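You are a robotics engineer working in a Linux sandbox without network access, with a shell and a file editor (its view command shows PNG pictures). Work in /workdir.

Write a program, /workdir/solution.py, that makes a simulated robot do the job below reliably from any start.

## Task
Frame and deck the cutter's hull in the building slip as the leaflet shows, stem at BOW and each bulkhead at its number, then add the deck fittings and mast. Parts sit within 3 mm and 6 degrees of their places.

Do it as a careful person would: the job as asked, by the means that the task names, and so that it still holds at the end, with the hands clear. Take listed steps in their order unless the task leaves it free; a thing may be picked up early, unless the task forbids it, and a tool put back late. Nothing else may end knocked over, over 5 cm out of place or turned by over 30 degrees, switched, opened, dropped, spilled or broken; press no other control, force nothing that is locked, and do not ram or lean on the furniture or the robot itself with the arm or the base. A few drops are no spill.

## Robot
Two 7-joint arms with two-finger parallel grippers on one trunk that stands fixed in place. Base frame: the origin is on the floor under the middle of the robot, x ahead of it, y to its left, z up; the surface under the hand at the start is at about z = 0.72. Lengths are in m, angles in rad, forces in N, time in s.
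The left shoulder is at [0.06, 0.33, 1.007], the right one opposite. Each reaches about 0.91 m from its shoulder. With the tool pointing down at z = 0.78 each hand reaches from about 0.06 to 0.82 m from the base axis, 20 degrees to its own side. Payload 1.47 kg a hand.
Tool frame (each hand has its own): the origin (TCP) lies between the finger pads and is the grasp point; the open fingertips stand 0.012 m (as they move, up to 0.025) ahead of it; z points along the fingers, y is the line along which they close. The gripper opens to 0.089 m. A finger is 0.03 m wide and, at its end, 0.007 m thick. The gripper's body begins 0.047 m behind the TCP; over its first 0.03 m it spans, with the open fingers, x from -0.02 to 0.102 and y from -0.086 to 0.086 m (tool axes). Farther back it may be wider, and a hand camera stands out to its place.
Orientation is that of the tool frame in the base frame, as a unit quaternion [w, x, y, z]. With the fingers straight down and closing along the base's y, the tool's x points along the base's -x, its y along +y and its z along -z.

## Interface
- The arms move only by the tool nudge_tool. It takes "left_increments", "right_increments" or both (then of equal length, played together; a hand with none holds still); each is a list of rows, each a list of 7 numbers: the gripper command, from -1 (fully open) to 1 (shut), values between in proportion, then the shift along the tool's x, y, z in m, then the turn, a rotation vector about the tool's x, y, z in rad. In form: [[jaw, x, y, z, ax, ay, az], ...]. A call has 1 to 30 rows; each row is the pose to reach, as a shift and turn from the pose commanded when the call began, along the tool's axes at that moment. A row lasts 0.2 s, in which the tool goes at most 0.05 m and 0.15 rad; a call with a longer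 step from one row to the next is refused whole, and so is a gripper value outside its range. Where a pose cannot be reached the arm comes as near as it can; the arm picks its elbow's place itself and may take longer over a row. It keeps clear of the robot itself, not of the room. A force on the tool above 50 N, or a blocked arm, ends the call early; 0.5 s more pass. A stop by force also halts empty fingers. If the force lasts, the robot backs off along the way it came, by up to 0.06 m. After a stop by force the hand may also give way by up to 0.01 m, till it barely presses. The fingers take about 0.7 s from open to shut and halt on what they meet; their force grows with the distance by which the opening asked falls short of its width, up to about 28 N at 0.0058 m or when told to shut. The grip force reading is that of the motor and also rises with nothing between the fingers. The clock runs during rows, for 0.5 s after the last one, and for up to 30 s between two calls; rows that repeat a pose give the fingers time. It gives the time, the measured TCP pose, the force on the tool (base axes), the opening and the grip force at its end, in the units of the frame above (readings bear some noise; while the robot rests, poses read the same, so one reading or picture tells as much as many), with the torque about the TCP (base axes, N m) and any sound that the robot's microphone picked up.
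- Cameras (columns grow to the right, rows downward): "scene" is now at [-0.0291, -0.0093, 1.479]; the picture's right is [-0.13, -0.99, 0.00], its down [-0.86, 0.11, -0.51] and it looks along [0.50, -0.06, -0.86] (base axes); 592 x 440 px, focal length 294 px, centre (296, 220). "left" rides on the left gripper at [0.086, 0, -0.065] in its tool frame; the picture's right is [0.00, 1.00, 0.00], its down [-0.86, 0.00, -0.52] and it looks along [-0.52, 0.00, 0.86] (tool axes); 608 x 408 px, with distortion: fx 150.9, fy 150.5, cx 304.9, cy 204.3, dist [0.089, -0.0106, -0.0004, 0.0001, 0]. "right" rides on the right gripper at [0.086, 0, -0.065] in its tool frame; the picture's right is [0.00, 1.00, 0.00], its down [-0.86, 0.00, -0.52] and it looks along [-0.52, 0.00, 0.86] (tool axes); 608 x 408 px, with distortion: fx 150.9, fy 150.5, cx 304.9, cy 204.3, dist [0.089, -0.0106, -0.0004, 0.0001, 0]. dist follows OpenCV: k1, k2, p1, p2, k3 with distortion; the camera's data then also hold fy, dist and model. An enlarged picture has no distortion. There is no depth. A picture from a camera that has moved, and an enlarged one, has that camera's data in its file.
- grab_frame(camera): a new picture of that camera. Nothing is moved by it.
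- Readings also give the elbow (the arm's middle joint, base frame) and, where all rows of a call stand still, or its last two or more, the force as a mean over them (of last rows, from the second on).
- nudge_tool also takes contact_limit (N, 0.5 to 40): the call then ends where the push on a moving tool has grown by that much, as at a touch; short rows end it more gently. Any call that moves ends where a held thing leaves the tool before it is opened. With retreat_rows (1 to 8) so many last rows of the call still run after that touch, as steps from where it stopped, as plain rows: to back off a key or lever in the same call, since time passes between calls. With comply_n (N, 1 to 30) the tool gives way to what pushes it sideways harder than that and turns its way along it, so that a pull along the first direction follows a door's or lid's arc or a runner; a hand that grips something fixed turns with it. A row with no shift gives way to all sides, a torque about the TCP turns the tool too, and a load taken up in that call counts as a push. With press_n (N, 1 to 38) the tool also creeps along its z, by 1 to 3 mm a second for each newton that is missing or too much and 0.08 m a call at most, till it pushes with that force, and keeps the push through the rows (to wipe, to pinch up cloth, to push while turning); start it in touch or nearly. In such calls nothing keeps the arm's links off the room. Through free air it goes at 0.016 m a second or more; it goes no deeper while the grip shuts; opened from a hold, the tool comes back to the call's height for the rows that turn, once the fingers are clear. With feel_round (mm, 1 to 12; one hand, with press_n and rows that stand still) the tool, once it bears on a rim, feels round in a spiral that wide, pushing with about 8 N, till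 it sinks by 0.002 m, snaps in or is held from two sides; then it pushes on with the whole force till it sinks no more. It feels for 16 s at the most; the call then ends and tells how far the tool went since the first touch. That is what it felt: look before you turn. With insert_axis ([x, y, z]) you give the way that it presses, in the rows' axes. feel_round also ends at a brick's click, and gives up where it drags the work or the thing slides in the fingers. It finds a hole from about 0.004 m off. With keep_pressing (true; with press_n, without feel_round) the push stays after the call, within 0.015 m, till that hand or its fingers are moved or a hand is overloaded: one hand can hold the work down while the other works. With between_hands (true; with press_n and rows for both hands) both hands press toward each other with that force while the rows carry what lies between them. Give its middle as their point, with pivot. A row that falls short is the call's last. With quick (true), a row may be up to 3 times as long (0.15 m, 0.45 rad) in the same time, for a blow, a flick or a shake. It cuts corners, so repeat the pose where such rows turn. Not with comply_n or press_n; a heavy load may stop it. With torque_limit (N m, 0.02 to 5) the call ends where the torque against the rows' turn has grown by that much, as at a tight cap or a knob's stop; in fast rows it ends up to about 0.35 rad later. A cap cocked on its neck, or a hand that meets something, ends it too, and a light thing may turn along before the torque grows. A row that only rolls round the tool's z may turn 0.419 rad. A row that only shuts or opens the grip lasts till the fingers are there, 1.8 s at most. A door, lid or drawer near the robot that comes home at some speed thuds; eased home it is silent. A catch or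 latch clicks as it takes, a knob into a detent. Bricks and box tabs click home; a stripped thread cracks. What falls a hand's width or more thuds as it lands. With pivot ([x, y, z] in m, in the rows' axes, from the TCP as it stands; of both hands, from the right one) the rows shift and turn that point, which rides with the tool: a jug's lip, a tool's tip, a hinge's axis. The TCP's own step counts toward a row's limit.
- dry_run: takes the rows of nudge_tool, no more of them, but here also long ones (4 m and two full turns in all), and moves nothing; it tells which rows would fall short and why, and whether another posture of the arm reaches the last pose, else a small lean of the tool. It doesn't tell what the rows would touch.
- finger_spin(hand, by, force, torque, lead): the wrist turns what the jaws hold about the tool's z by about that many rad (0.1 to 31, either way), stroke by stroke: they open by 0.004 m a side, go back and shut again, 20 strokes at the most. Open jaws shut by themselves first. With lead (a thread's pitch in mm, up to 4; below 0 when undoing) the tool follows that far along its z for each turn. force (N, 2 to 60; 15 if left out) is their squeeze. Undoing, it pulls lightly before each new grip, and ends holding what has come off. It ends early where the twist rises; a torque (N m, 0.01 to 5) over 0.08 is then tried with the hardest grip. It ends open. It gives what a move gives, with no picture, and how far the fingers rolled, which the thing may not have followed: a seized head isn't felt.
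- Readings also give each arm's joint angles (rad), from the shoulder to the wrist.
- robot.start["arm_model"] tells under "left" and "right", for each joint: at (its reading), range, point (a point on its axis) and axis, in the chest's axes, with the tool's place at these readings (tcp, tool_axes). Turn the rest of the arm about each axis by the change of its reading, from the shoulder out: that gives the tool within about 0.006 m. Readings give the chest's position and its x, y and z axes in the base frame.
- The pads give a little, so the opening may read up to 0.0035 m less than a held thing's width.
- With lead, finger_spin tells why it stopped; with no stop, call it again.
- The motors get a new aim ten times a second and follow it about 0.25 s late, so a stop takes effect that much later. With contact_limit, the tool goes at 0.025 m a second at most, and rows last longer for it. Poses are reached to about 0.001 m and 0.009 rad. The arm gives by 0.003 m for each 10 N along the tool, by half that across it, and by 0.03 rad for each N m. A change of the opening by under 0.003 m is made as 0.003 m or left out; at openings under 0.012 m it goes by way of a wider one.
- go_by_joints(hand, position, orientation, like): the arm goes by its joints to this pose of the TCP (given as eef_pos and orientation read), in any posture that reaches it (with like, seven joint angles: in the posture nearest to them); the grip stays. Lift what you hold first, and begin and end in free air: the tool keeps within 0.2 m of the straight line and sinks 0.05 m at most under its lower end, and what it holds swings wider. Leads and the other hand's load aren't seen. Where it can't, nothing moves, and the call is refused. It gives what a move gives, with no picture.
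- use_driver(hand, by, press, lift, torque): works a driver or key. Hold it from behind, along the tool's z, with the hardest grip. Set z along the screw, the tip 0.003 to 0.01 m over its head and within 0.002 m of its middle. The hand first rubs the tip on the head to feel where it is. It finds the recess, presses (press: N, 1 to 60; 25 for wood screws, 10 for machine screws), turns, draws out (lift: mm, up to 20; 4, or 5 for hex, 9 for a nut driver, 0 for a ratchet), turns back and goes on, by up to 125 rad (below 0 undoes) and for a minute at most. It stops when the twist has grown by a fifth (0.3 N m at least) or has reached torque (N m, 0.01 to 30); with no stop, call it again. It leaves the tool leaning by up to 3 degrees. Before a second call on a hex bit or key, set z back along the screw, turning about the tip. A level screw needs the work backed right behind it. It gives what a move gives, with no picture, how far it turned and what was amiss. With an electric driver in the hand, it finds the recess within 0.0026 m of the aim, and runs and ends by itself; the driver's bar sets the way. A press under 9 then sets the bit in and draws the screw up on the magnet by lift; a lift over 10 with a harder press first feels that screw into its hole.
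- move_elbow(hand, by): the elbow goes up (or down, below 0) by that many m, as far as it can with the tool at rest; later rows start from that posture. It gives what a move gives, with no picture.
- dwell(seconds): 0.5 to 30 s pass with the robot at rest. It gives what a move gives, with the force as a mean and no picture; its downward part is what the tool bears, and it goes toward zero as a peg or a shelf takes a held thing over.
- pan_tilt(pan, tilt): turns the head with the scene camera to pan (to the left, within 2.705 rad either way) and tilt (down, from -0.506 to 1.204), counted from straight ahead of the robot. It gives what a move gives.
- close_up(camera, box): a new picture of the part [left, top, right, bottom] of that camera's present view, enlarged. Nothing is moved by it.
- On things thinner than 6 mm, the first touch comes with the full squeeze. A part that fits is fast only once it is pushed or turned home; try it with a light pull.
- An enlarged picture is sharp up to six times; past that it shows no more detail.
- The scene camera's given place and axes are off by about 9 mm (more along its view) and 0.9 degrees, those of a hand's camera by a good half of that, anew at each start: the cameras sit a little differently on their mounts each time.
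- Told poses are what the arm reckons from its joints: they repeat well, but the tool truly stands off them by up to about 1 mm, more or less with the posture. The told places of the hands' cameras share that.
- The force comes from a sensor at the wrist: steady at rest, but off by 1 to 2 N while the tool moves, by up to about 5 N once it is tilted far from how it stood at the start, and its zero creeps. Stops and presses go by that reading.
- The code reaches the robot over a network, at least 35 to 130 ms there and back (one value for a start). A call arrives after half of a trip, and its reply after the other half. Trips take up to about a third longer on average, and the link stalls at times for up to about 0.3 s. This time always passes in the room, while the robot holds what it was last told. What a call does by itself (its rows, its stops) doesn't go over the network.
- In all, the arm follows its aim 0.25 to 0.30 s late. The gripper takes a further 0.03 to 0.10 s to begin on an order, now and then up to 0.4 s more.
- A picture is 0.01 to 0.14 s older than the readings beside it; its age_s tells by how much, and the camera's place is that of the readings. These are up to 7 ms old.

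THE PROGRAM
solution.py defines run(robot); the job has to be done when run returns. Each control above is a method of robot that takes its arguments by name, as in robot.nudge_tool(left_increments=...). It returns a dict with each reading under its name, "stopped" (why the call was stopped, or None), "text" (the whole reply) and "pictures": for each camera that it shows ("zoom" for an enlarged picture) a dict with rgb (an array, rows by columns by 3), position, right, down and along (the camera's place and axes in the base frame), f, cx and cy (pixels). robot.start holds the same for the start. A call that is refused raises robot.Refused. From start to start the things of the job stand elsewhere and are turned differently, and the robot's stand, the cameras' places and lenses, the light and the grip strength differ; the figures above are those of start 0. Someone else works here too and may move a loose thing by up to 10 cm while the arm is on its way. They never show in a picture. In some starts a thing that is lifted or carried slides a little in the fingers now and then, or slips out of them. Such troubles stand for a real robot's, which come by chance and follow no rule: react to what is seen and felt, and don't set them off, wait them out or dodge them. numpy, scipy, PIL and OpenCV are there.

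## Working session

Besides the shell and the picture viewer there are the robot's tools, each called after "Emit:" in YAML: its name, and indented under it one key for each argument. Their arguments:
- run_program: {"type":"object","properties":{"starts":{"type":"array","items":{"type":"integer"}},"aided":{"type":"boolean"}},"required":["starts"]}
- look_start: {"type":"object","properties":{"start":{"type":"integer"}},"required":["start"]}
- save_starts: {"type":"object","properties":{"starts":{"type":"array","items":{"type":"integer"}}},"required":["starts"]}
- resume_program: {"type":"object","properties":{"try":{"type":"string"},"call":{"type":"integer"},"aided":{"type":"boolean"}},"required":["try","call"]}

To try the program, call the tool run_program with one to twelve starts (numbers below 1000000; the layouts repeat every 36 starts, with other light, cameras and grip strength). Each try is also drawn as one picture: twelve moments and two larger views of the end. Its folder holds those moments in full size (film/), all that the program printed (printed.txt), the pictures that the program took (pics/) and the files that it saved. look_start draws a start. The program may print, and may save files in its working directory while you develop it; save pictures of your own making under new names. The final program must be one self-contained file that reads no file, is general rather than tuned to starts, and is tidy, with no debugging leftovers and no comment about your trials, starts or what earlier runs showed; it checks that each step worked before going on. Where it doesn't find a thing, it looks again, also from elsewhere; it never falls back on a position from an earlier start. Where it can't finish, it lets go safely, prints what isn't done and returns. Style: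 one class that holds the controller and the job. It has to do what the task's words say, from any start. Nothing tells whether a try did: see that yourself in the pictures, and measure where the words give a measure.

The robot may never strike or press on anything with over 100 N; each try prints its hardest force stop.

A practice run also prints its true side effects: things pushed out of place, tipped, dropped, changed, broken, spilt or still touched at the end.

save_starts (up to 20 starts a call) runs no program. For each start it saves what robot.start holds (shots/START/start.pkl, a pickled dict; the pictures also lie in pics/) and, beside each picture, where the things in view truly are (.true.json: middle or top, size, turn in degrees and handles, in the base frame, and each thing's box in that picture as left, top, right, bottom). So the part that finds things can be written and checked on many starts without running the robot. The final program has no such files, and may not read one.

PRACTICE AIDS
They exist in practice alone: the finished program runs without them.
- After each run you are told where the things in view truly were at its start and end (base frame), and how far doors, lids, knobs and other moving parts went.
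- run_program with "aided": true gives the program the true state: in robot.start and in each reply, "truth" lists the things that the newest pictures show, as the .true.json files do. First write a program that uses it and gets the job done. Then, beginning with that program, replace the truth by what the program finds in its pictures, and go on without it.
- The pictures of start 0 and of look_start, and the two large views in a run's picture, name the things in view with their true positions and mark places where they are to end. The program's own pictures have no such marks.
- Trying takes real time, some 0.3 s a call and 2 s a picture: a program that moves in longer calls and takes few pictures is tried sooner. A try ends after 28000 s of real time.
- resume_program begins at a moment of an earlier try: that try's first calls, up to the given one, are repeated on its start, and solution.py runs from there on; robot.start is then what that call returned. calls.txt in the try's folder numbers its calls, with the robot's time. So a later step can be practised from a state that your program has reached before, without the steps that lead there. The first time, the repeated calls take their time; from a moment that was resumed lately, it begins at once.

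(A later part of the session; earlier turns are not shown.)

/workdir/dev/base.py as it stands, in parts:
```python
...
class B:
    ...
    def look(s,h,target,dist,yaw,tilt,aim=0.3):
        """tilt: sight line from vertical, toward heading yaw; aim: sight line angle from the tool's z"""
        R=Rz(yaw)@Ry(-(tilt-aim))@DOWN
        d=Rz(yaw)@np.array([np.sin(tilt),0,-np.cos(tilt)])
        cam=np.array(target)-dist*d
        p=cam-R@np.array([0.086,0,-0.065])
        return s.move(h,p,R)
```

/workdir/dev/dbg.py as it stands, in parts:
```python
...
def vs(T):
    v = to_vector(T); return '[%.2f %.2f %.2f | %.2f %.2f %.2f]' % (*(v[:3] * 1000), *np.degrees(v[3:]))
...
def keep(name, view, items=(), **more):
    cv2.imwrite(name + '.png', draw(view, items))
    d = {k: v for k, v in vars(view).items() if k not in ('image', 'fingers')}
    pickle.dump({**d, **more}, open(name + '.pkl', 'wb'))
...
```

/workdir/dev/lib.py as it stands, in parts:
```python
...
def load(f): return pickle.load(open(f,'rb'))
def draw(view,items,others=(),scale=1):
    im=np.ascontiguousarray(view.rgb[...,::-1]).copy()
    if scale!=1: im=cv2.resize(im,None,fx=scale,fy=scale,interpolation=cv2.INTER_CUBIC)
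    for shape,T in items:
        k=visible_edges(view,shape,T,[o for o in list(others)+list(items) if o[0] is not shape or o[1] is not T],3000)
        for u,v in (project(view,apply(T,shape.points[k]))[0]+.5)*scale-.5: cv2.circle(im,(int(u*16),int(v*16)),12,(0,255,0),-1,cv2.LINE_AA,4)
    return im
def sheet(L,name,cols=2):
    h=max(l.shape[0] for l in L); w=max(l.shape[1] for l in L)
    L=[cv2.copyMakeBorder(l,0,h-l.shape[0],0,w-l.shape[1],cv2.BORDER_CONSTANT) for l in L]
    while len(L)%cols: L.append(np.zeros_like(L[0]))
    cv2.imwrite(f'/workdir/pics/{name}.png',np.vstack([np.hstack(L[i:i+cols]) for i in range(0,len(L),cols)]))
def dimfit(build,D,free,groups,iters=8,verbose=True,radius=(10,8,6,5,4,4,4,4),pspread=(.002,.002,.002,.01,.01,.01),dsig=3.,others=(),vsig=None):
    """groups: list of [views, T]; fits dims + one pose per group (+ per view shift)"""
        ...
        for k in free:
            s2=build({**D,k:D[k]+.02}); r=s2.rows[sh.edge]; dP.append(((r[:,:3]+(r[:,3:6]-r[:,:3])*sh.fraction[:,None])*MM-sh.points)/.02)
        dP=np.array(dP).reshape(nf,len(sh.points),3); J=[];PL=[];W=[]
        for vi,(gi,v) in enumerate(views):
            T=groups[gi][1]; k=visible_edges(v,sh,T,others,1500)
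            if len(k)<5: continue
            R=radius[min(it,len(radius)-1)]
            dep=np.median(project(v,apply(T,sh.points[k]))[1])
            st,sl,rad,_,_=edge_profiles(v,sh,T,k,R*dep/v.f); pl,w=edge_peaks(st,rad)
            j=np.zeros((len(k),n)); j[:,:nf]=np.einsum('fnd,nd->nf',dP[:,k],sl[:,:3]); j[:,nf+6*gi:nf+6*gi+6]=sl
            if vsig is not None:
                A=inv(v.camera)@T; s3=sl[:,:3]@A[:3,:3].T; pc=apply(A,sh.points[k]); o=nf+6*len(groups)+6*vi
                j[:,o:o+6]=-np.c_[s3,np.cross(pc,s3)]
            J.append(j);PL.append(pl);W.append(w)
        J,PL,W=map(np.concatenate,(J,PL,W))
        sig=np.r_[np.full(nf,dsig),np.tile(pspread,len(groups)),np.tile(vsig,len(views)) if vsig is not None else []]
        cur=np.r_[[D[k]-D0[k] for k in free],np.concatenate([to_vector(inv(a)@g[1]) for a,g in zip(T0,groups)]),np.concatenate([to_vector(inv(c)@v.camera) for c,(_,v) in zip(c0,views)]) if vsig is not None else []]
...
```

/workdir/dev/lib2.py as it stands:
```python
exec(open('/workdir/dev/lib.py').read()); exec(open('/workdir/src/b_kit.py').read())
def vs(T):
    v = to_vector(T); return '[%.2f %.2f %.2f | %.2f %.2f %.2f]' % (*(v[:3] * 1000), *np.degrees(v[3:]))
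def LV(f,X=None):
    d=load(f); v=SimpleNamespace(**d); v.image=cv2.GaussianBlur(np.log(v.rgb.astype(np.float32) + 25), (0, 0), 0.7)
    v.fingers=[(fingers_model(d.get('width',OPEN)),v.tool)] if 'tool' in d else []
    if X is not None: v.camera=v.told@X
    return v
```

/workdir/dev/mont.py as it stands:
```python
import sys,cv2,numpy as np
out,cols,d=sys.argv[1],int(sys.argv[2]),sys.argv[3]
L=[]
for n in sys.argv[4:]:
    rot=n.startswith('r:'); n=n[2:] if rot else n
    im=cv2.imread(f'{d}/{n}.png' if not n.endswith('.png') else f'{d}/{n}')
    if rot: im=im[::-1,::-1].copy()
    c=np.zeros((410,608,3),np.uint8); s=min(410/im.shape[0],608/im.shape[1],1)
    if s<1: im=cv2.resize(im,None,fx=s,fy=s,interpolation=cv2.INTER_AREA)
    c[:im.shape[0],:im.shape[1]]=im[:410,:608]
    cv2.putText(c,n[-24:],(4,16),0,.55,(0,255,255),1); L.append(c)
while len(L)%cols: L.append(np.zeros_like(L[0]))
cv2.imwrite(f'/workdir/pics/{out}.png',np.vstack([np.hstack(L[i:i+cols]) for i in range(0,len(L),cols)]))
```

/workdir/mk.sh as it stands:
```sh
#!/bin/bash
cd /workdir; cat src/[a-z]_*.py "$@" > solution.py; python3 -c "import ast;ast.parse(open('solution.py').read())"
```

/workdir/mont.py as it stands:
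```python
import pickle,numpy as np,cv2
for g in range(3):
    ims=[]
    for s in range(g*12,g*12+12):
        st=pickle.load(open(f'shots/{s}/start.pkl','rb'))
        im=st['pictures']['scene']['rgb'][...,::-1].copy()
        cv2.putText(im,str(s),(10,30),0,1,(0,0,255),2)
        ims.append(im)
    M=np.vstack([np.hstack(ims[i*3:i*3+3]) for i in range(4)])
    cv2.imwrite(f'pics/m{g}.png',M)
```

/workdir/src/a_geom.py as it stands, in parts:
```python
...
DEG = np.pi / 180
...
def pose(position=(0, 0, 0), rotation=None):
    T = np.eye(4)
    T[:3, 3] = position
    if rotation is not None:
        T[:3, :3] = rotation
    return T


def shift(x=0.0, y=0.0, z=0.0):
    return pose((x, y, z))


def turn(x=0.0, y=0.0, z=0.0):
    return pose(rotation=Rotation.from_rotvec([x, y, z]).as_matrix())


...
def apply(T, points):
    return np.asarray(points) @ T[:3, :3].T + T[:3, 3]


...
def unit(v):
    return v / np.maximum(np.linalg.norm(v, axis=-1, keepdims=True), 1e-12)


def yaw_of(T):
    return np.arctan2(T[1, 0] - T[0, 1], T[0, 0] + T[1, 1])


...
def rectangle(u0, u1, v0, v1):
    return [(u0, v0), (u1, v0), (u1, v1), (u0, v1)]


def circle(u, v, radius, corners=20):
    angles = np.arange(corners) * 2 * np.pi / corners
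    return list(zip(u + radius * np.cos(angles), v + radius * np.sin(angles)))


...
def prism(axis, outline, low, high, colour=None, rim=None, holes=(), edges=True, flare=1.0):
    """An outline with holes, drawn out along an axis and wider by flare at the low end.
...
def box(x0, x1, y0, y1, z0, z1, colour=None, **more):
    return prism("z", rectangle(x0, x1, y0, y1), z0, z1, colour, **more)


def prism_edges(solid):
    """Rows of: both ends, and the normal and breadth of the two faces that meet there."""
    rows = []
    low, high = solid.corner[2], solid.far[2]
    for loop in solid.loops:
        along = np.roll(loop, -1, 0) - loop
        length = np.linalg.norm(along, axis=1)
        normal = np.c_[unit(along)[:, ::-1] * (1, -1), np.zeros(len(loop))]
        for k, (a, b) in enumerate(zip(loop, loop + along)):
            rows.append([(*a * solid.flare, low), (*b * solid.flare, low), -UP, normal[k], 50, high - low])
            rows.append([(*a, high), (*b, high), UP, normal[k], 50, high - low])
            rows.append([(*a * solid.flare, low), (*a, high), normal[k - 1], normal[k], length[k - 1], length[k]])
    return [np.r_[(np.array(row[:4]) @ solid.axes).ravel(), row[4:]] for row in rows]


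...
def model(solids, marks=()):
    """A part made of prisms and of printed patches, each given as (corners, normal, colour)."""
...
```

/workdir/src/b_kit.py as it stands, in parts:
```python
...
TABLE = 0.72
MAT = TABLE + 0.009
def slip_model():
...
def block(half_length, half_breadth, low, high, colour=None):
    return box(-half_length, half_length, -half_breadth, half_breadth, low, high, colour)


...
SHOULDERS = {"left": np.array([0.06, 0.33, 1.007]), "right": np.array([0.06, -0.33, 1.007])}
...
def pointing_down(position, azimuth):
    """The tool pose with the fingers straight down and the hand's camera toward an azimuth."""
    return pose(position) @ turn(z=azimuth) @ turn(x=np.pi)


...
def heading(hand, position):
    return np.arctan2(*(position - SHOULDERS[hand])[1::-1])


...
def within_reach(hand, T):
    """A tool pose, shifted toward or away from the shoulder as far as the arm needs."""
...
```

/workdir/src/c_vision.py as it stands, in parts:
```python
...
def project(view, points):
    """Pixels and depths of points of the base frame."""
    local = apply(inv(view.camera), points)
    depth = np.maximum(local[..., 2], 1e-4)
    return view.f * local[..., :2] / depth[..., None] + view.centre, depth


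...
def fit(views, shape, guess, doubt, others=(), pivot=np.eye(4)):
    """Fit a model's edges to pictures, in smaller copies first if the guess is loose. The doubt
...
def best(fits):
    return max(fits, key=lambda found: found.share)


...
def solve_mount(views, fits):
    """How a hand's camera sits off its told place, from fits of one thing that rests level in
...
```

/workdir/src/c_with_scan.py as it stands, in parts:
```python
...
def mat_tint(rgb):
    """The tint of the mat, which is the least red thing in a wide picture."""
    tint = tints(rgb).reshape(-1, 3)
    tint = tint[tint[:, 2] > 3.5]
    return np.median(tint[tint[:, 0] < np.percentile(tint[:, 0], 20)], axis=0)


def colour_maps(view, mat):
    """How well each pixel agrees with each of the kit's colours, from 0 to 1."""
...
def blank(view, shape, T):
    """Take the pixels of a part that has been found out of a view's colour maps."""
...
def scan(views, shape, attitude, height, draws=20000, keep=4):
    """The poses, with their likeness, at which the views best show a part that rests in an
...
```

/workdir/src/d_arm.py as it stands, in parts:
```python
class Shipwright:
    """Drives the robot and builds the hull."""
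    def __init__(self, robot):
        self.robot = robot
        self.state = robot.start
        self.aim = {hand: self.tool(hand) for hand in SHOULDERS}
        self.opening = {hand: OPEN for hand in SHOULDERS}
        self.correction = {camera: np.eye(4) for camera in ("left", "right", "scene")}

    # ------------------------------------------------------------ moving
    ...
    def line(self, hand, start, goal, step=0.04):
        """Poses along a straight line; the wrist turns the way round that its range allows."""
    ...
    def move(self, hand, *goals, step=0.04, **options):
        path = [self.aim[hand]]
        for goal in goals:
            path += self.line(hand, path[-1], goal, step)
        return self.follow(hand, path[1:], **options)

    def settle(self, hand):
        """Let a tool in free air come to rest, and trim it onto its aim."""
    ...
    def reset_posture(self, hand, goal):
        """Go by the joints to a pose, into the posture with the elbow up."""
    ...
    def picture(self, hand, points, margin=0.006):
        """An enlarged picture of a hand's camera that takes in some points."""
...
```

```bash
cd /workdir; cat > src/e_job.py <<'E'

    def look_down(self, hand, x, y, height=0.30, azimuth=0.0, size=0.2):
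        """A picture of the table below a hand's camera, with its colour maps."""
        spot = pointing_down((x, y, MAT + height), azimuth)
        self.go(hand, within_reach(hand, spot))
        view = self.picture(hand, apply(spot, [(a * size, b * size, height) for a in (-0.6, 0.95) for b in (-1, 1)]))
        if hand not in self.mat:
            self.mat[hand] = mat_tint(view.rgb)
        view.maps = colour_maps(view, self.mat[hand])
        return view

    def go(self, hand, goal):
        self.move(hand, goal)
        self.settle(hand)

    def park(self, hand):
        self.move(hand, PARKING[hand])

    def prepare(self):
        for hand in SHOULDERS:
            self.move(hand, shift(z=CEILING - self.aim[hand][2, 3]) @ self.aim[hand])
            self.reset_posture(hand, PARKING[hand])
        self.find_slip()
        for hand in SHOULDERS:
            self.calibrate(hand)
            self.park(hand)

    def find_slip(self):
        for x, y in ((0.53, -0.14), (0.42, -0.05), (0.6, -0.25), (0.42, -0.3), (0.6, 0.0)):
            view = self.look_down("right", x, y, size=0.33)
            T = scan([view], self.slip.shape, np.eye(4), MAT + 0.016)[0][1]
            found = best([fit([view], self.slip.shape, T @ way, (8, 5, 8, 1.2, 0.9, 0.9))
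                          for way in (np.eye(4), shift(0.016) @ turn(z=np.pi))])
            if found.share > 0.72:
                self.slip.pose = pose(found.pose[:3, 3]) @ turn(z=yaw_of(found.pose))
                return self.park("right")
        raise Unfinished("the slip was not found")

    def calibrate(self, hand):
        slip, views = self.slip, []
        for height, azimuth, lean in ((0.19, -1.7, 0.45), (0.11, -1.7, 0), (0.19, -0.8, -0.15), (0.19, 0, 0.45),
                                      (0.19, 0.8, -0.15), (0.11, 1.7, 0), (0.19, 1.7, 0.45)):
            spot = apply(slip.pose, (0, 0, height))
            self.go(hand, within_reach(hand, pointing_down(spot, heading(hand, spot) + azimuth) @ turn(y=lean)))
            views.append(self.picture(hand, apply(slip.pose, slip.shape.corners), 0.02))
        self.views = views
        for doubt in ((8, 8, 8, 1.2, 1.2, 1.2), (3, 3, 3, 0.5, 0.5, 0.5), (1, 1, 1, 0.4, 0.3, 0.3)):
            fits = [fit([view], slip.shape, slip.pose, doubt) for view in views]
            self.correction[hand], slip.pose, miss = solve_mount(views, fits)
            for view in views:
                view.camera = view.told @ self.correction[hand]
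        print(hand, vs(self.correction[hand]), vs(slip.pose), miss)

    def overview(self):
        views = []
        for hand, stations in (("right", (-0.12, -0.36)), ("left", (0.1, 0.33))):
            x, y = self.slip.pose[:2, 3]
            for ahead, aside in ((-0.02, stations[0]), (-0.02, stations[1]), (-0.2, stations[1]), (-0.2, stations[0])):
                views.append(self.look_down(hand, x + ahead, y + aside))
                views[-1].hand = hand
            self.park(hand)
        return views


class Unfinished(Exception):
    pass
E
python3 - <<'E'
s=open('/workdir/src/d_arm.py').read()
s=s.replace('''        self.correction = {camera: np.eye(4) for camera in ("left", "right", "scene")}
''','''        self.correction = {hand: np.eye(4) for hand in SHOULDERS}
        self.mat = {}
        self.slip = SimpleNamespace(shape=slip_model(), pose=None)
''')
open('/workdir/src/d_arm.py','w').write(s)
s=open('/workdir/src/b_kit.py').read()
s+='''

CEILING = 1.06
PARKING = {"left": pointing_down((0.36, 0.46, 1.03), 0), "right": pointing_down((0.36, -0.46, 1.03), 0)}
'''
open('/workdir/src/b_kit.py','w').write(s)
s=open('/workdir/dev/dbg.py').read()
s=s.replace("if k not in ('image', 'fingers')","if k not in ('image', 'fingers', 'maps')")
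open('/workdir/dev/dbg.py','w').write(s)
E
cat > dev/e7.py <<'E'
def run(robot):
    w=Shipwright(robot); tr=robot.start['truth']; pickle.dump(tr,open('truth.pkl','wb'))
    w.prepare(); V=w.overview()
    for i,v in enumerate(V): keep(f'over{i}',v)
    pickle.dump((w.mat,w.correction,w.slip.pose),open('cal.pkl','wb'))
    I=np.eye(4)
    for v in V: blank(v,w.slip.shape,w.slip.pose)
    spots=[scan(V,m(),I,MAT+.0048)[0][1][:3,3] for m in(skylight_model,companion_model,grating_model)]
    x,y=w.slip.pose[:2,3]
    if abs(x-.55)+abs(y+.0418)<.01: spots.append(np.array([.312,-.3033,.733]))
    if abs(x-.65)+abs(y+.1418)<.01: spots.append(np.array([.4113,-.4871,.733]))
    for i,p in enumerate(spots):
        h='left' if p[1]>0 else 'right'
        for j,a in enumerate((-1.2,0,1.2)):
            T=pointing_down([p[0],p[1],.83],heading(h,p)+a)@shift(-.01); w.move(h,shift(z=.12)@T) if j==0 else 0; w.go(h,T)
            keep(f'near{i}_{j}',w.picture(h,p+np.array([[a,b,c] for a in(-.04,.04) for b in(-.04,.04) for c in(-.01,.02)])),hand=h)
        w.move(h,shift(z=.15)@T); w.park(h)
E
./mk.sh dev/dbg.py dev/e7.py
```

```text
(no output)
```

Emit:
run_program:
  starts: [0,3,15,29]
  aided: true

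```text
start 0: the program ran to its end; ended at 191 s after 132 calls; force stops 0; side effects: none; picture: runs/013_start0/film.png
truly, at the start (base frame, m): false keel middle [0.548, -0.105, 0.77], turned -90.0 degrees; bulkhead middle [0.388, 0.245, 0.756], turned 0.0 degrees; bulkhead middle [0.524, 0.245, 0.756], turned 0.0 degrees; bulkhead middle [0.286, 0.245, 0.756], turned 0.0 degrees; bulkhead middle [0.456, 0.245, 0.756], turned 0.0 degrees; bulkhead middle [0.558, 0.245, 0.756], turned 0.0 degrees; bulkhead middle [0.354, 0.245, 0.756], turned 0.0 degrees; bulkhead middle [0.49, 0.245, 0.756], turned 0.0 degrees; bulkhead middle [0.32, 0.245, 0.756], turned 0.0 degrees; bulkhead middle [0.422, 0.245, 0.756], turned 0.0 degrees; transom middle [0.515, 0.143, 0.756], turned -90.0 degrees; deck stringer middle [0.358, -0.032, 0.742], turned -90.0 degrees; deck stringer middle [0.32, -0.032, 0.742], turned -90.0 degrees; aft deck middle [0.307, -0.303, 0.743], turned -90.0 degrees; fore deck middle [0.462, -0.462, 0.743], turned 0.0 degrees; skylight middle [0.227, 0.038, 0.736], turned 18.0 degrees
truly, at the end (base frame, m): false keel middle [0.548, -0.105, 0.77], turned -90.0 degrees; bulkhead middle [0.388, 0.245, 0.756], turned 0.0 degrees; bulkhead middle [0.524, 0.245, 0.756], turned 0.0 degrees; bulkhead middle [0.286, 0.245, 0.756], turned 0.0 degrees; bulkhead middle [0.456, 0.245, 0.756], turned 0.0 degrees; bulkhead middle [0.558, 0.245, 0.756], turned 0.0 degrees; bulkhead middle [0.354, 0.245, 0.756], turned 0.0 degrees; bulkhead middle [0.49, 0.245, 0.756], turned 0.0 degrees; bulkhead middle [0.32, 0.245, 0.756], turned 0.0 degrees; bulkhead middle [0.422, 0.245, 0.756], turned 0.0 degrees; transom middle [0.515, 0.143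, 0.756], turned -90.0 degrees; deck stringer middle [0.358, -0.032, 0.742], turned -90.0 degrees; deck stringer middle [0.32, -0.032, 0.742], turned -90.0 degrees; aft deck middle [0.307, -0.303, 0.743], turned -90.0 degrees; fore deck middle [0.462, -0.462, 0.743], turned 0.0 degrees; skylight middle [0.227, 0.038, 0.736], turned 18.0 degrees
left [4.05 -1.43 -2.41 | 0.64 -0.03 -0.34] [448.71 -92.07 744.69 | 0.00 0.00 -90.00] 0.5734768340471479
right [-0.80 -0.54 11.49 | 0.09 0.12 0.12] [449.52 -91.84 744.92 | 0.00 0.00 -89.68] 1.1894078904313319

start 3: the program ran to its end; ended at 199 s after 139 calls; force stops 0; side effects: none; picture: runs/013_start3/film.png
truly, at the start (base frame, m): false keel middle [0.648, -0.055, 0.77], turned -90.0 degrees; bulkhead middle [0.488, 0.295, 0.756], turned 0.0 degrees; bulkhead middle [0.624, 0.295, 0.756], turned 0.0 degrees; bulkhead middle [0.386, 0.295, 0.756], turned 0.0 degrees; bulkhead middle [0.556, 0.295, 0.756], turned 0.0 degrees; bulkhead middle [0.658, 0.295, 0.756], turned 0.0 degrees; bulkhead middle [0.454, 0.295, 0.756], turned 0.0 degrees; bulkhead middle [0.59, 0.295, 0.756], turned 0.0 degrees; bulkhead middle [0.42, 0.295, 0.756], turned 0.0 degrees; bulkhead middle [0.522, 0.295, 0.756], turned 0.0 degrees; transom middle [0.615, 0.193, 0.756], turned -90.0 degrees; deck stringer middle [0.458, 0.018, 0.742], turned -90.0 degrees; deck stringer middle [0.42, 0.018, 0.742], turned -90.0 degrees; aft deck middle [0.407, -0.253, 0.743], turned -90.0 degrees; fore deck middle [0.562, -0.412, 0.743], turned 0.0 degrees; skylight middle [0.381, -0.122, 0.74], turned -14.0 degrees
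truly, at the end (base frame, m): false keel middle [0.648, -0.055, 0.77], turned -90.0 degrees; bulkhead middle [0.488, 0.295, 0.756], turned 0.0 degrees; bulkhead middle [0.624, 0.295, 0.756], turned 0.0 degrees; bulkhead middle [0.386, 0.295, 0.756], turned 0.0 degrees; bulkhead middle [0.556, 0.295, 0.756], turned 0.0 degrees; bulkhead middle [0.658, 0.295, 0.756], turned 0.0 degrees; bulkhead middle [0.454, 0.295, 0.756], turned 0.0 degrees; bulkhead middle [0.59, 0.295, 0.756], turned 0.0 degrees; bulkhead middle [0.42, 0.295, 0.756], turned 0.0 degrees; bulkhead middle [0.522, 0.295, 0.756], turned 0.0 degrees; transom middle [0.615, 0.193, 0.756], turned -90.0 degrees; deck stringer middle [0.458, 0.018, 0.742], turned -90.0 degrees; deck stringer middle [0.42, 0.018, 0.742], turned -90.0 degrees; aft deck middle [0.407, -0.253, 0.743], turned -90.0 degrees; fore deck middle [0.562, -0.412, 0.743], turned 0.0 degrees; skylight middle [0.381, -0.122, 0.74], turned -14.0 degrees
left [0.22 1.26 -5.90 | 0.61 -0.23 -0.10] [548.52 -42.39 744.71 | -0.00 -0.00 -90.10] 0.6557505436758934
right [2.40 4.12 -4.60 | 0.38 -0.27 0.42] [549.44 -41.73 745.92 | -0.00 -0.00 -90.04] 0.8188594191153499

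start 15: the program ran to its end; ended at 205 s after 134 calls; force stops 0; side effects: none; picture: runs/013_start15/film.png
truly, at the start (base frame, m): false keel middle [0.748, -0.155, 0.77], turned -90.0 degrees; bulkhead middle [0.588, 0.195, 0.756], turned 0.0 degrees; bulkhead middle [0.724, 0.195, 0.756], turned 0.0 degrees; bulkhead middle [0.486, 0.195, 0.756], turned 0.0 degrees; bulkhead middle [0.656, 0.195, 0.756], turned 0.0 degrees; bulkhead middle [0.758, 0.195, 0.756], turned 0.0 degrees; bulkhead middle [0.554, 0.195, 0.756], turned 0.0 degrees; bulkhead middle [0.69, 0.195, 0.756], turned 0.0 degrees; bulkhead middle [0.52, 0.195, 0.756], turned 0.0 degrees; bulkhead middle [0.622, 0.195, 0.756], turned 0.0 degrees; transom middle [0.715, 0.093, 0.756], turned -90.0 degrees; deck stringer middle [0.558, -0.082, 0.742], turned -90.0 degrees; deck stringer middle [0.52, -0.082, 0.742], turned -90.0 degrees; aft deck middle [0.507, -0.353, 0.743], turned -90.0 degrees; fore deck middle [0.662, -0.512, 0.743], turned 0.0 degrees; skylight middle [0.467, 0.091, 0.74], turned -105.0 degrees
truly, at the end (base frame, m): false keel middle [0.748, -0.155, 0.77], turned -90.0 degrees; bulkhead middle [0.588, 0.195, 0.756], turned 0.0 degrees; bulkhead middle [0.724, 0.195, 0.756], turned 0.0 degrees; bulkhead middle [0.486, 0.195, 0.756], turned 0.0 degrees; bulkhead middle [0.656, 0.195, 0.756], turned 0.0 degrees; bulkhead middle [0.758, 0.195, 0.756], turned 0.0 degrees; bulkhead middle [0.554, 0.195, 0.756], turned 0.0 degrees; bulkhead middle [0.69, 0.195, 0.756], turned 0.0 degrees; bulkhead middle [0.52, 0.195, 0.756], turned 0.0 degrees; bulkhead middle [0.622, 0.195, 0.756], turned 0.0 degrees; transom middle [0.715, 0.093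, 0.756], turned -90.0 degrees; deck stringer middle [0.558, -0.082, 0.742], turned -90.0 degrees; deck stringer middle [0.52, -0.082, 0.742], turned -90.0 degrees; aft deck middle [0.507, -0.353, 0.743], turned -90.0 degrees; fore deck middle [0.662, -0.512, 0.743], turned 0.0 degrees; skylight middle [0.467, 0.091, 0.74], turned -105.0 degrees
left [-0.30 -2.76 0.22 | 0.44 0.19 -0.04] [650.23 -142.05 744.89 | -0.00 -0.00 -90.06] 0.7950835894684821
right [-3.51 2.93 -2.32 | 0.26 -0.17 -0.05] [650.96 -141.65 745.19 | 0.00 0.00 -89.88] 0.5985194008195329

start 29: the program ran to its end; ended at 195 s after 136 calls; force stops 0; side effects: none; picture: runs/013_start29/film.png
truly, at the start (base frame, m): false keel middle [0.598, -0.255, 0.77], turned -90.0 degrees; bulkhead middle [0.438, 0.095, 0.756], turned 0.0 degrees; bulkhead middle [0.574, 0.095, 0.756], turned 0.0 degrees; bulkhead middle [0.336, 0.095, 0.756], turned 0.0 degrees; bulkhead middle [0.506, 0.095, 0.756], turned 0.0 degrees; bulkhead middle [0.608, 0.095, 0.756], turned 0.0 degrees; bulkhead middle [0.404, 0.095, 0.756], turned 0.0 degrees; bulkhead middle [0.54, 0.095, 0.756], turned 0.0 degrees; bulkhead middle [0.37, 0.095, 0.756], turned 0.0 degrees; bulkhead middle [0.472, 0.095, 0.756], turned 0.0 degrees; transom middle [0.565, -0.007, 0.756], turned -90.0 degrees; deck stringer middle [0.408, -0.182, 0.742], turned -90.0 degrees; deck stringer middle [0.37, -0.182, 0.742], turned -90.0 degrees; aft deck middle [0.357, -0.453, 0.743], turned -90.0 degrees; fore deck middle [0.512, -0.612, 0.743], turned 0.0 degrees; skylight middle [0.333, -0.066, 0.74], turned 21.0 degrees
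truly, at the end (base frame, m): false keel middle [0.598, -0.255, 0.77], turned -90.0 degrees; bulkhead middle [0.438, 0.095, 0.756], turned 0.0 degrees; bulkhead middle [0.574, 0.095, 0.756], turned 0.0 degrees; bulkhead middle [0.336, 0.095, 0.756], turned 0.0 degrees; bulkhead middle [0.506, 0.095, 0.756], turned 0.0 degrees; bulkhead middle [0.608, 0.095, 0.756], turned 0.0 degrees; bulkhead middle [0.404, 0.095, 0.756], turned 0.0 degrees; bulkhead middle [0.54, 0.095, 0.756], turned 0.0 degrees; bulkhead middle [0.37, 0.095, 0.756], turned 0.0 degrees; bulkhead middle [0.472, 0.095, 0.756], turned 0.0 degrees; transom middle [0.565, -0.007, 0.756], turned -90.0 degrees; deck stringer middle [0.408, -0.182, 0.742], turned -90.0 degrees; deck stringer middle [0.37, -0.182, 0.742], turned -90.0 degrees; aft deck middle [0.357, -0.453, 0.743], turned -90.0 degrees; fore deck middle [0.512, -0.612, 0.743], turned 0.0 degrees; skylight middle [0.333, -0.066, 0.74], turned 21.0 degrees
left [3.56 -1.00 3.25 | 0.25 0.15 -0.41] [500.14 -241.80 744.03 | 0.00 0.00 -89.93] 0.727774381815731
right [-0.60 2.99 10.49 | 0.38 -0.02 -0.24] [499.76 -241.41 745.22 | -0.00 -0.00 -90.05] 0.8299578245643167
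```

```bash
cd /workdir; python3 dev/mont.py m 3 runs 013_start3/near3_0 013_start3/near3_1 013_start3/near3_2 013_start15/near3_0 013_start15/near3_1 013_start15/near3_2 013_start0/near0_0 013_start0/near0_1 013_start0/near1_1;  python3 dev/mont.py m2 3 runs/013_start15 over0 over1 over2 over3 over4 over5 over6 over7
```

```text
(no output)
```

View /workdir/pics/m.png

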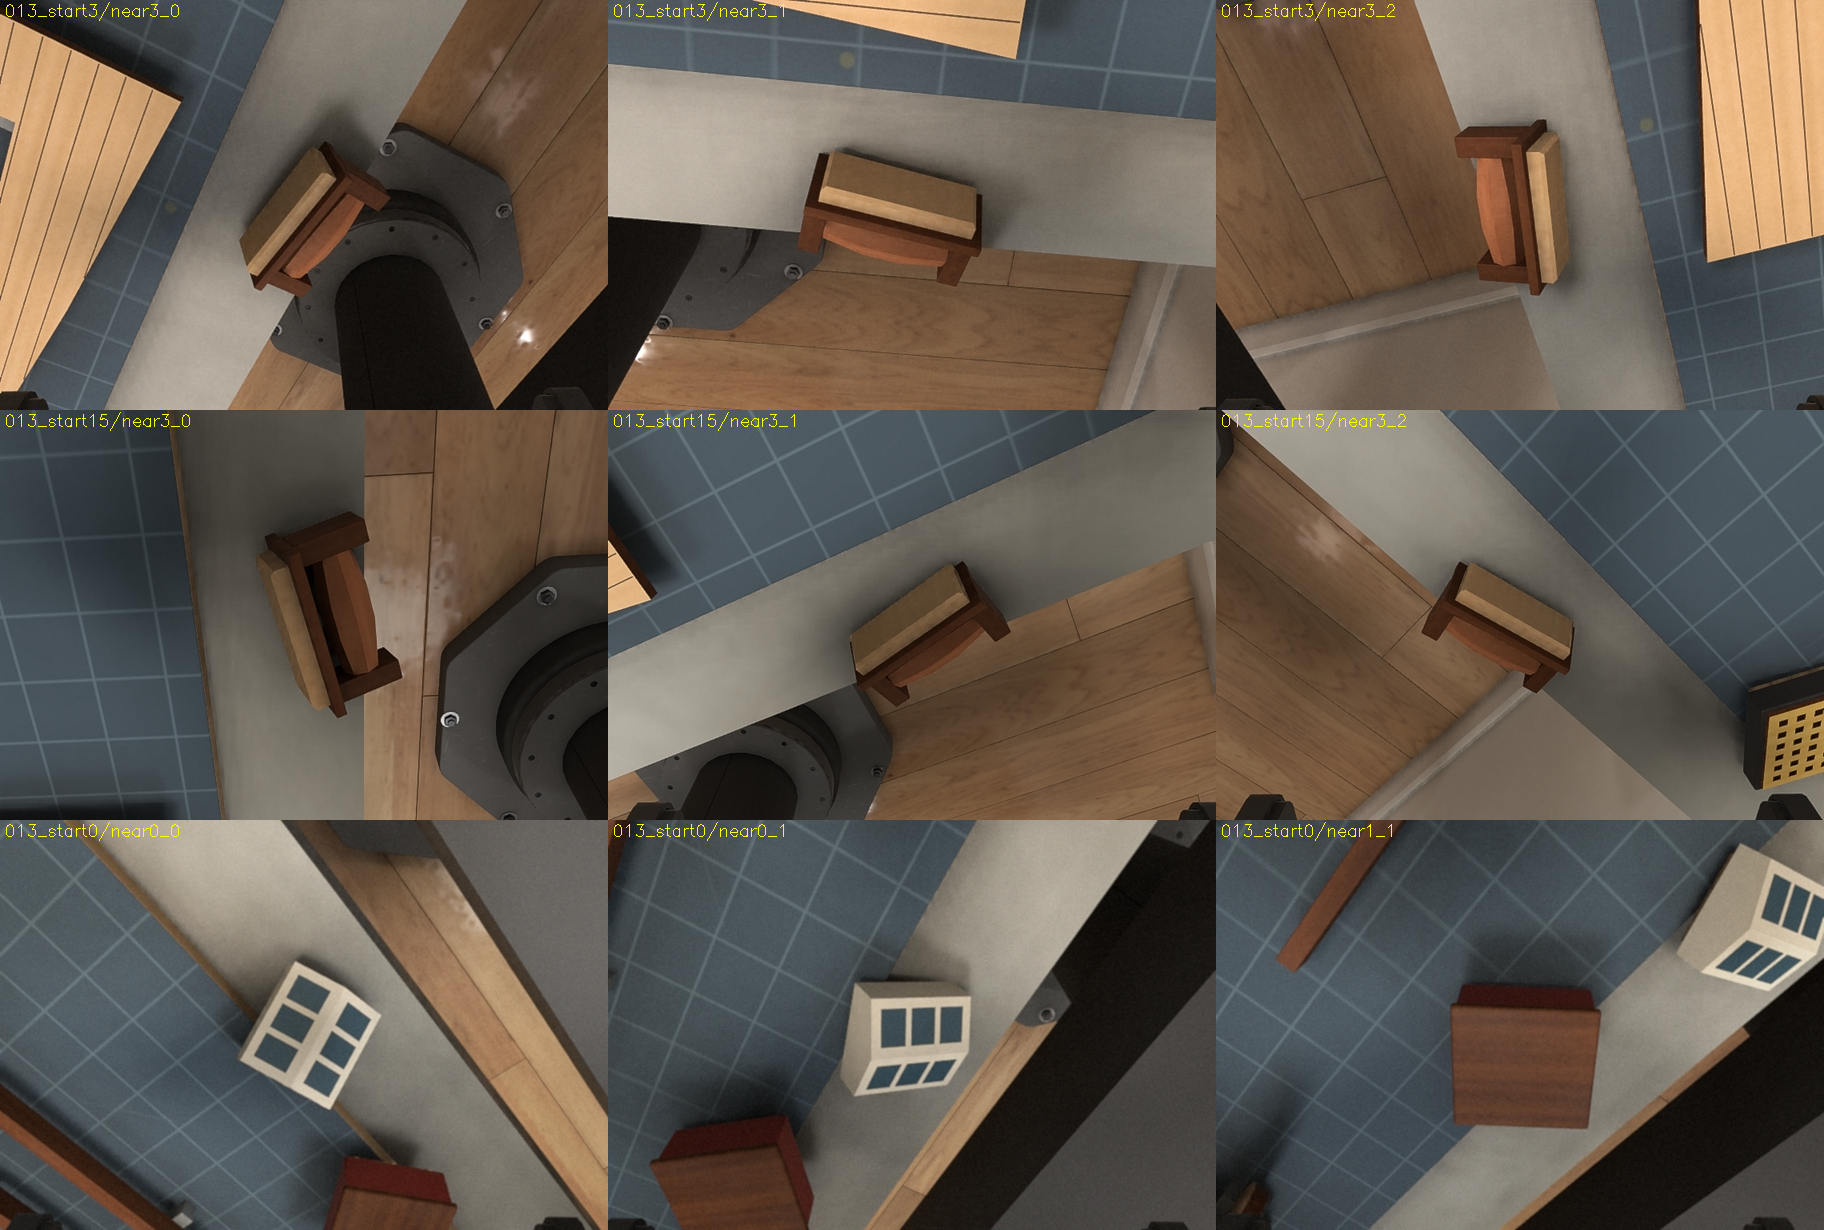

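View /workdir/pics/m2.png

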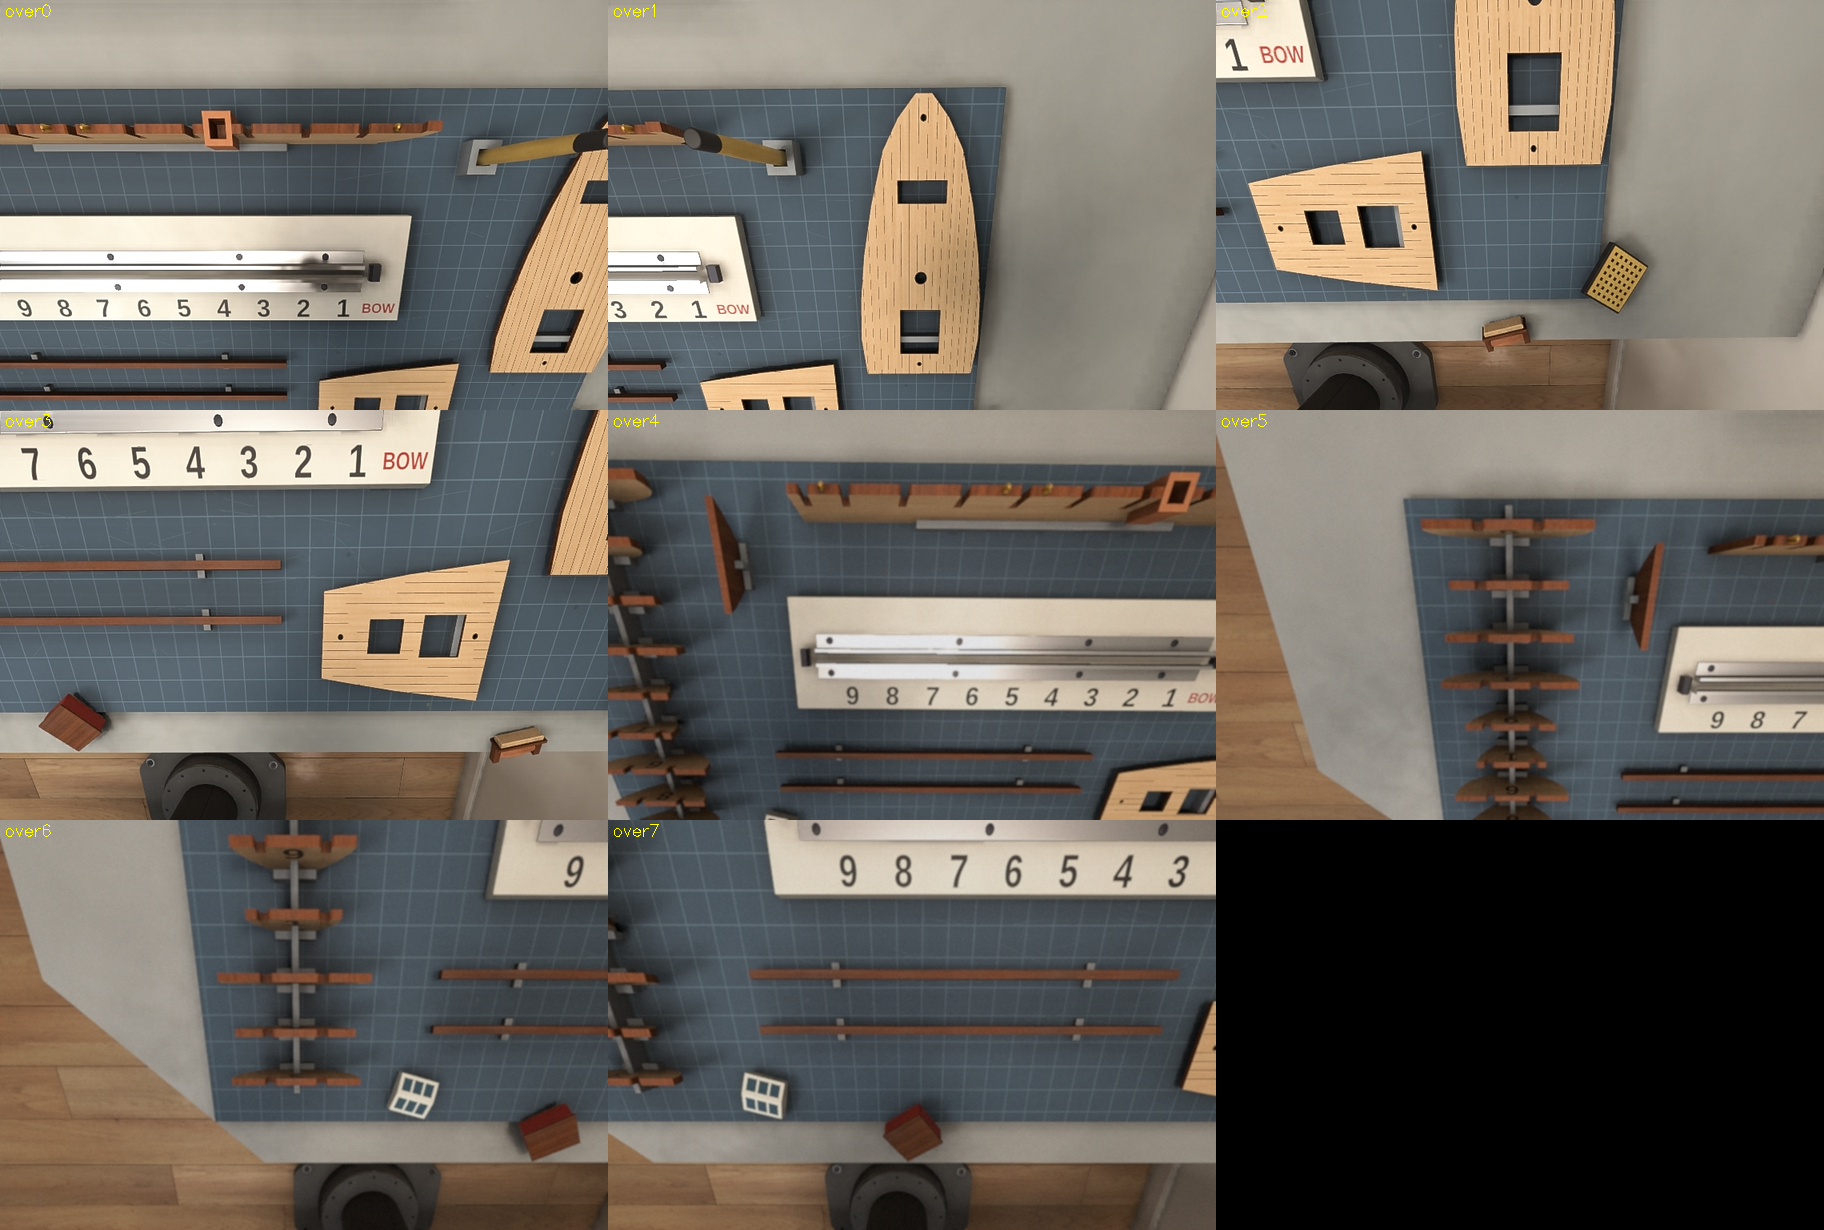

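```bash
cd /workdir
sed -i 's/st,sl,rad,_,_=edge_profiles/st,sl,rad=edge_profiles/' dev/lib.py
sed -i 's/rows.append(\[(\*a \* solid.flare, low), (\*b \* solid.flare, low)/rows.append([(*a * solid.flare, low), (*b * solid.flare, low)/' src/a_geom.py
cat > dev/t12.py <<'E'
exec(open('/workdir/dev/lib2.py').read())
def build(D):
    return model([block(D['px'],D['py'],-D['s'],0,'ply'), prism('z',rectangle(-D['px'],D['px'],-D['py'],D['py']),-D['d'],-D['s'],'ply',flare=np.array([1-D['c']/D['px'],1-D['c']/D['py']])),
      block(D['fx'],D['fy'],0,D['fz'],'red'), box(-D['cx'],D['cx'],D['ci'],D['co'],D['fz'],D['cz'],'red'),box(-D['cx'],D['cx'],-D['co'],-D['ci'],D['fz'],D['cz'],'red'),
      prism('y',circle(0,13,6,8),-17,17,'red',edges=False)])
D=dict(px=8,py=19.9,s=3,d=5,c=1.2,fx=11,fy=22.9,fz=2.7,cx=4.9,ci=17,co=22.85,cz=21.7); sh=build(D); G=[]
for s in(3,15):
    d=f'runs/013_start{s}/'; mat,cor,S=load(d+'cal.pkl'); V=[LV(d+f'near3_{j}.pkl') for j in range(3)]
    for v in V: v.maps=colour_maps(v,mat['right'])
    A=turn(y=108*DEG); t=time.time()
    c=scan(V,sh,A,TABLE+.011,draws=3000); f=best([fit(V,sh,T,(3,3,3,6,6,6)) for a,T in c[:1]])
    print([round(a,2) for a,T in c],vs(c[0][1]),vs(f.pose),f.share,np.degrees(np.arccos(f.pose[2,2])),time.time()-t); G.append([V,f.pose])
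D=dimfit(build,D,list(D),G,radius=(6,5,4,4,4,4,4,4),vsig=[.0003]*3+[.002]*3)
sheet([draw(v,[(build(D),T)]) for V,T in G for v in V],'m',3)
for V,T in G: print(vs(T),np.degrees(np.arccos(T[2,2])),apply(T,build(D).corners)[:,2].min())
E
python3 dev/t12.py
```

```text
[0.88, 0.47, 0.32, 0.3] [311.81 -302.75 731.00 | -140.91 11.43 102.38] [312.92 -302.88 732.61 | -139.94 12.31 102.87] 0.7300336 107.36663370859596 0.47981691360473633
[0.84, 0.45, 0.33, 0.24] [412.29 -484.35 731.00 | 138.75 16.06 -100.80] [413.03 -483.90 731.67 | 138.10 16.66 -101.52] 0.75128794 107.39222174020557 0.6155784130096436
px=8.03(0.10) py=20.08(0.08) s=3.64(0.07) d=4.69(0.07) c=1.00(0.08) fx=10.84(0.12) fy=22.88(0.08) fz=2.95(0.07) cx=4.87(0.12) ci=17.04(0.07) co=22.94(0.08) cz=21.79(0.12)
share 0.86 rms 0.42
[313.10 -302.97 732.90 | -139.88 12.42 102.79] 107.38596700232242 0.721659106581623
[413.09 -483.86 731.65 | 138.20 16.46 -101.25] 107.55521905317079 0.7203842526195268
```

View /workdir/pics/m.png

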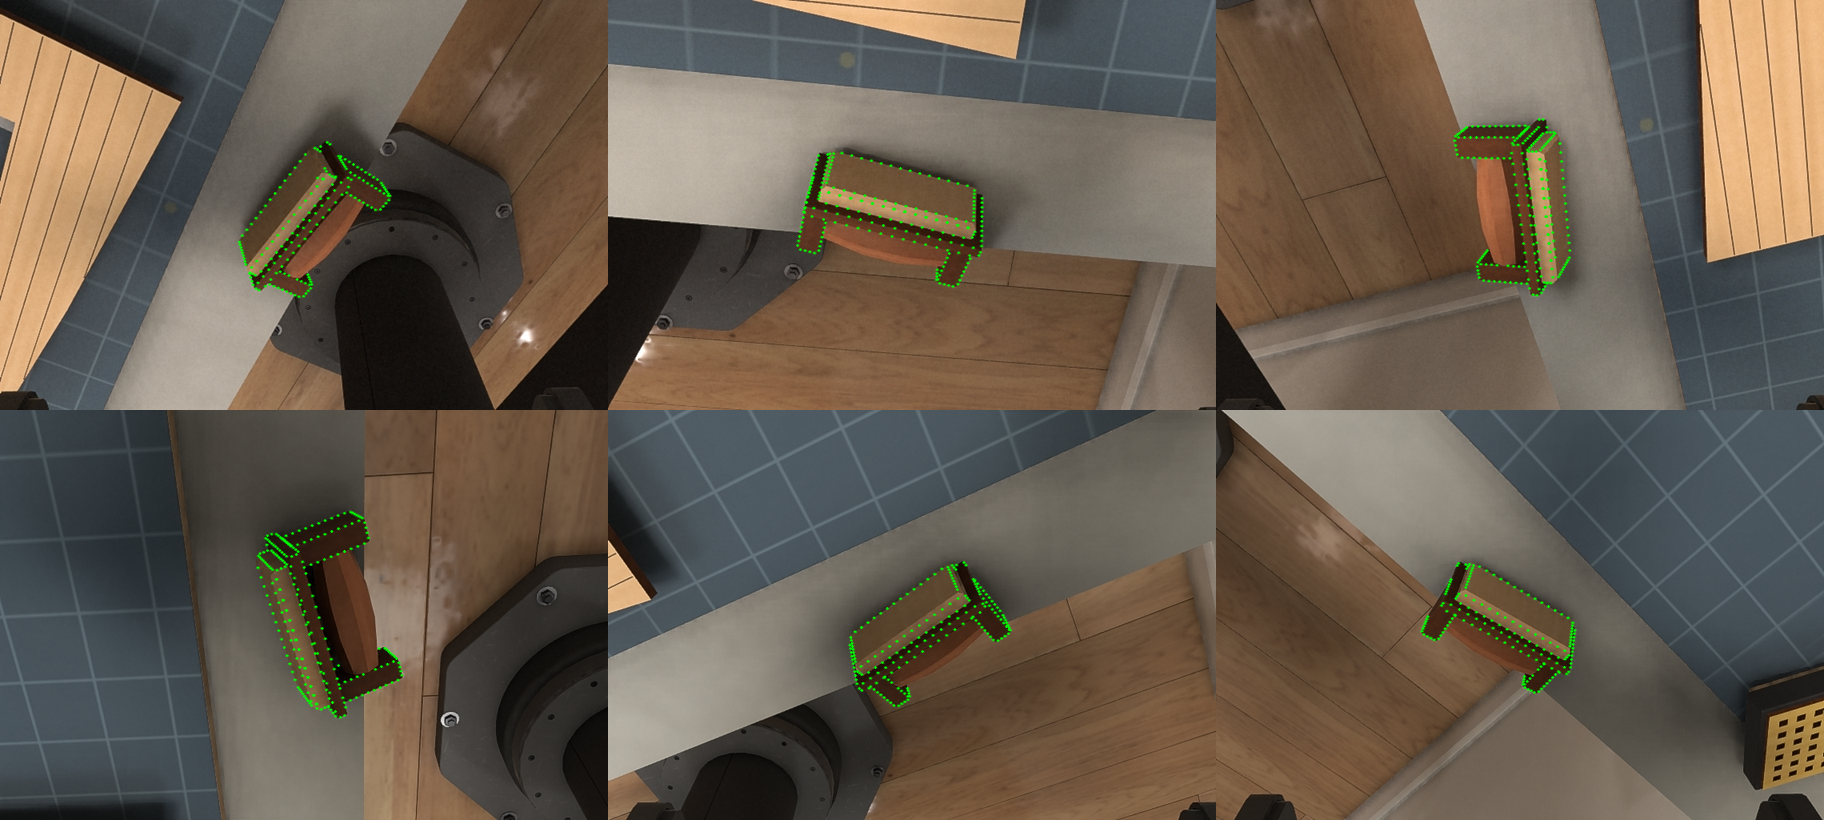

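```bash
cd /workdir; python3 - <<'E'
exec(open('/workdir/dev/lib2.py').read())
cal=load('dev/cal.pkl'); v=LV('runs/012_start0/look.pkl',cal[0,'right']); e=v.camera[:3,3]
ray=lambda p:v.camera[:3,:3]@np.r_[(np.array(p)-v.centre)/v.f,1]
hit=lambda p,z:e+ray(p)*(z-e[2])/ray(p)[2]
print(hit((85,158),.722),hit((490,127),.722))
d=unit(np.cross(np.cross(ray((85,158)),ray((0,88))),np.cross(ray((490,127)),ray((590,0))))); print(d,np.degrees(np.arccos(abs(d[2]))))
L=[]
for s in(0,3,5,8,9,15,23,29):
    v=LV(f'runs/012_start{s}/over_right0.pkl',cal[s,'right']); S=cal[s,'right','S'][:3,3]
    X,Y=np.meshgrid(np.arange(.35,.05,-.002),np.arange(.4,-.4,-.002),indexing='ij'); P=np.dstack([X+S[0],Y+S[1],0*X+.722])
    im=cv2.remap(v.rgb[...,::-1].copy(),project(v,P)[0].astype(np.float32),None,cv2.INTER_LINEAR)
    for x in(.1,.15,.2,.25): cv2.line(im,(0,int((.35-x)/.002)),(400,int((.35-x)/.002)),(0,0,255),1)
    L.append(im)
sheet(L,'m',4)
E
```

```text
[0.6019 0.0934 0.722 ] [ 0.6297 -0.3306  0.722 ]
[-0.5797 -0.0423 -0.8138] 35.534297968948025
```

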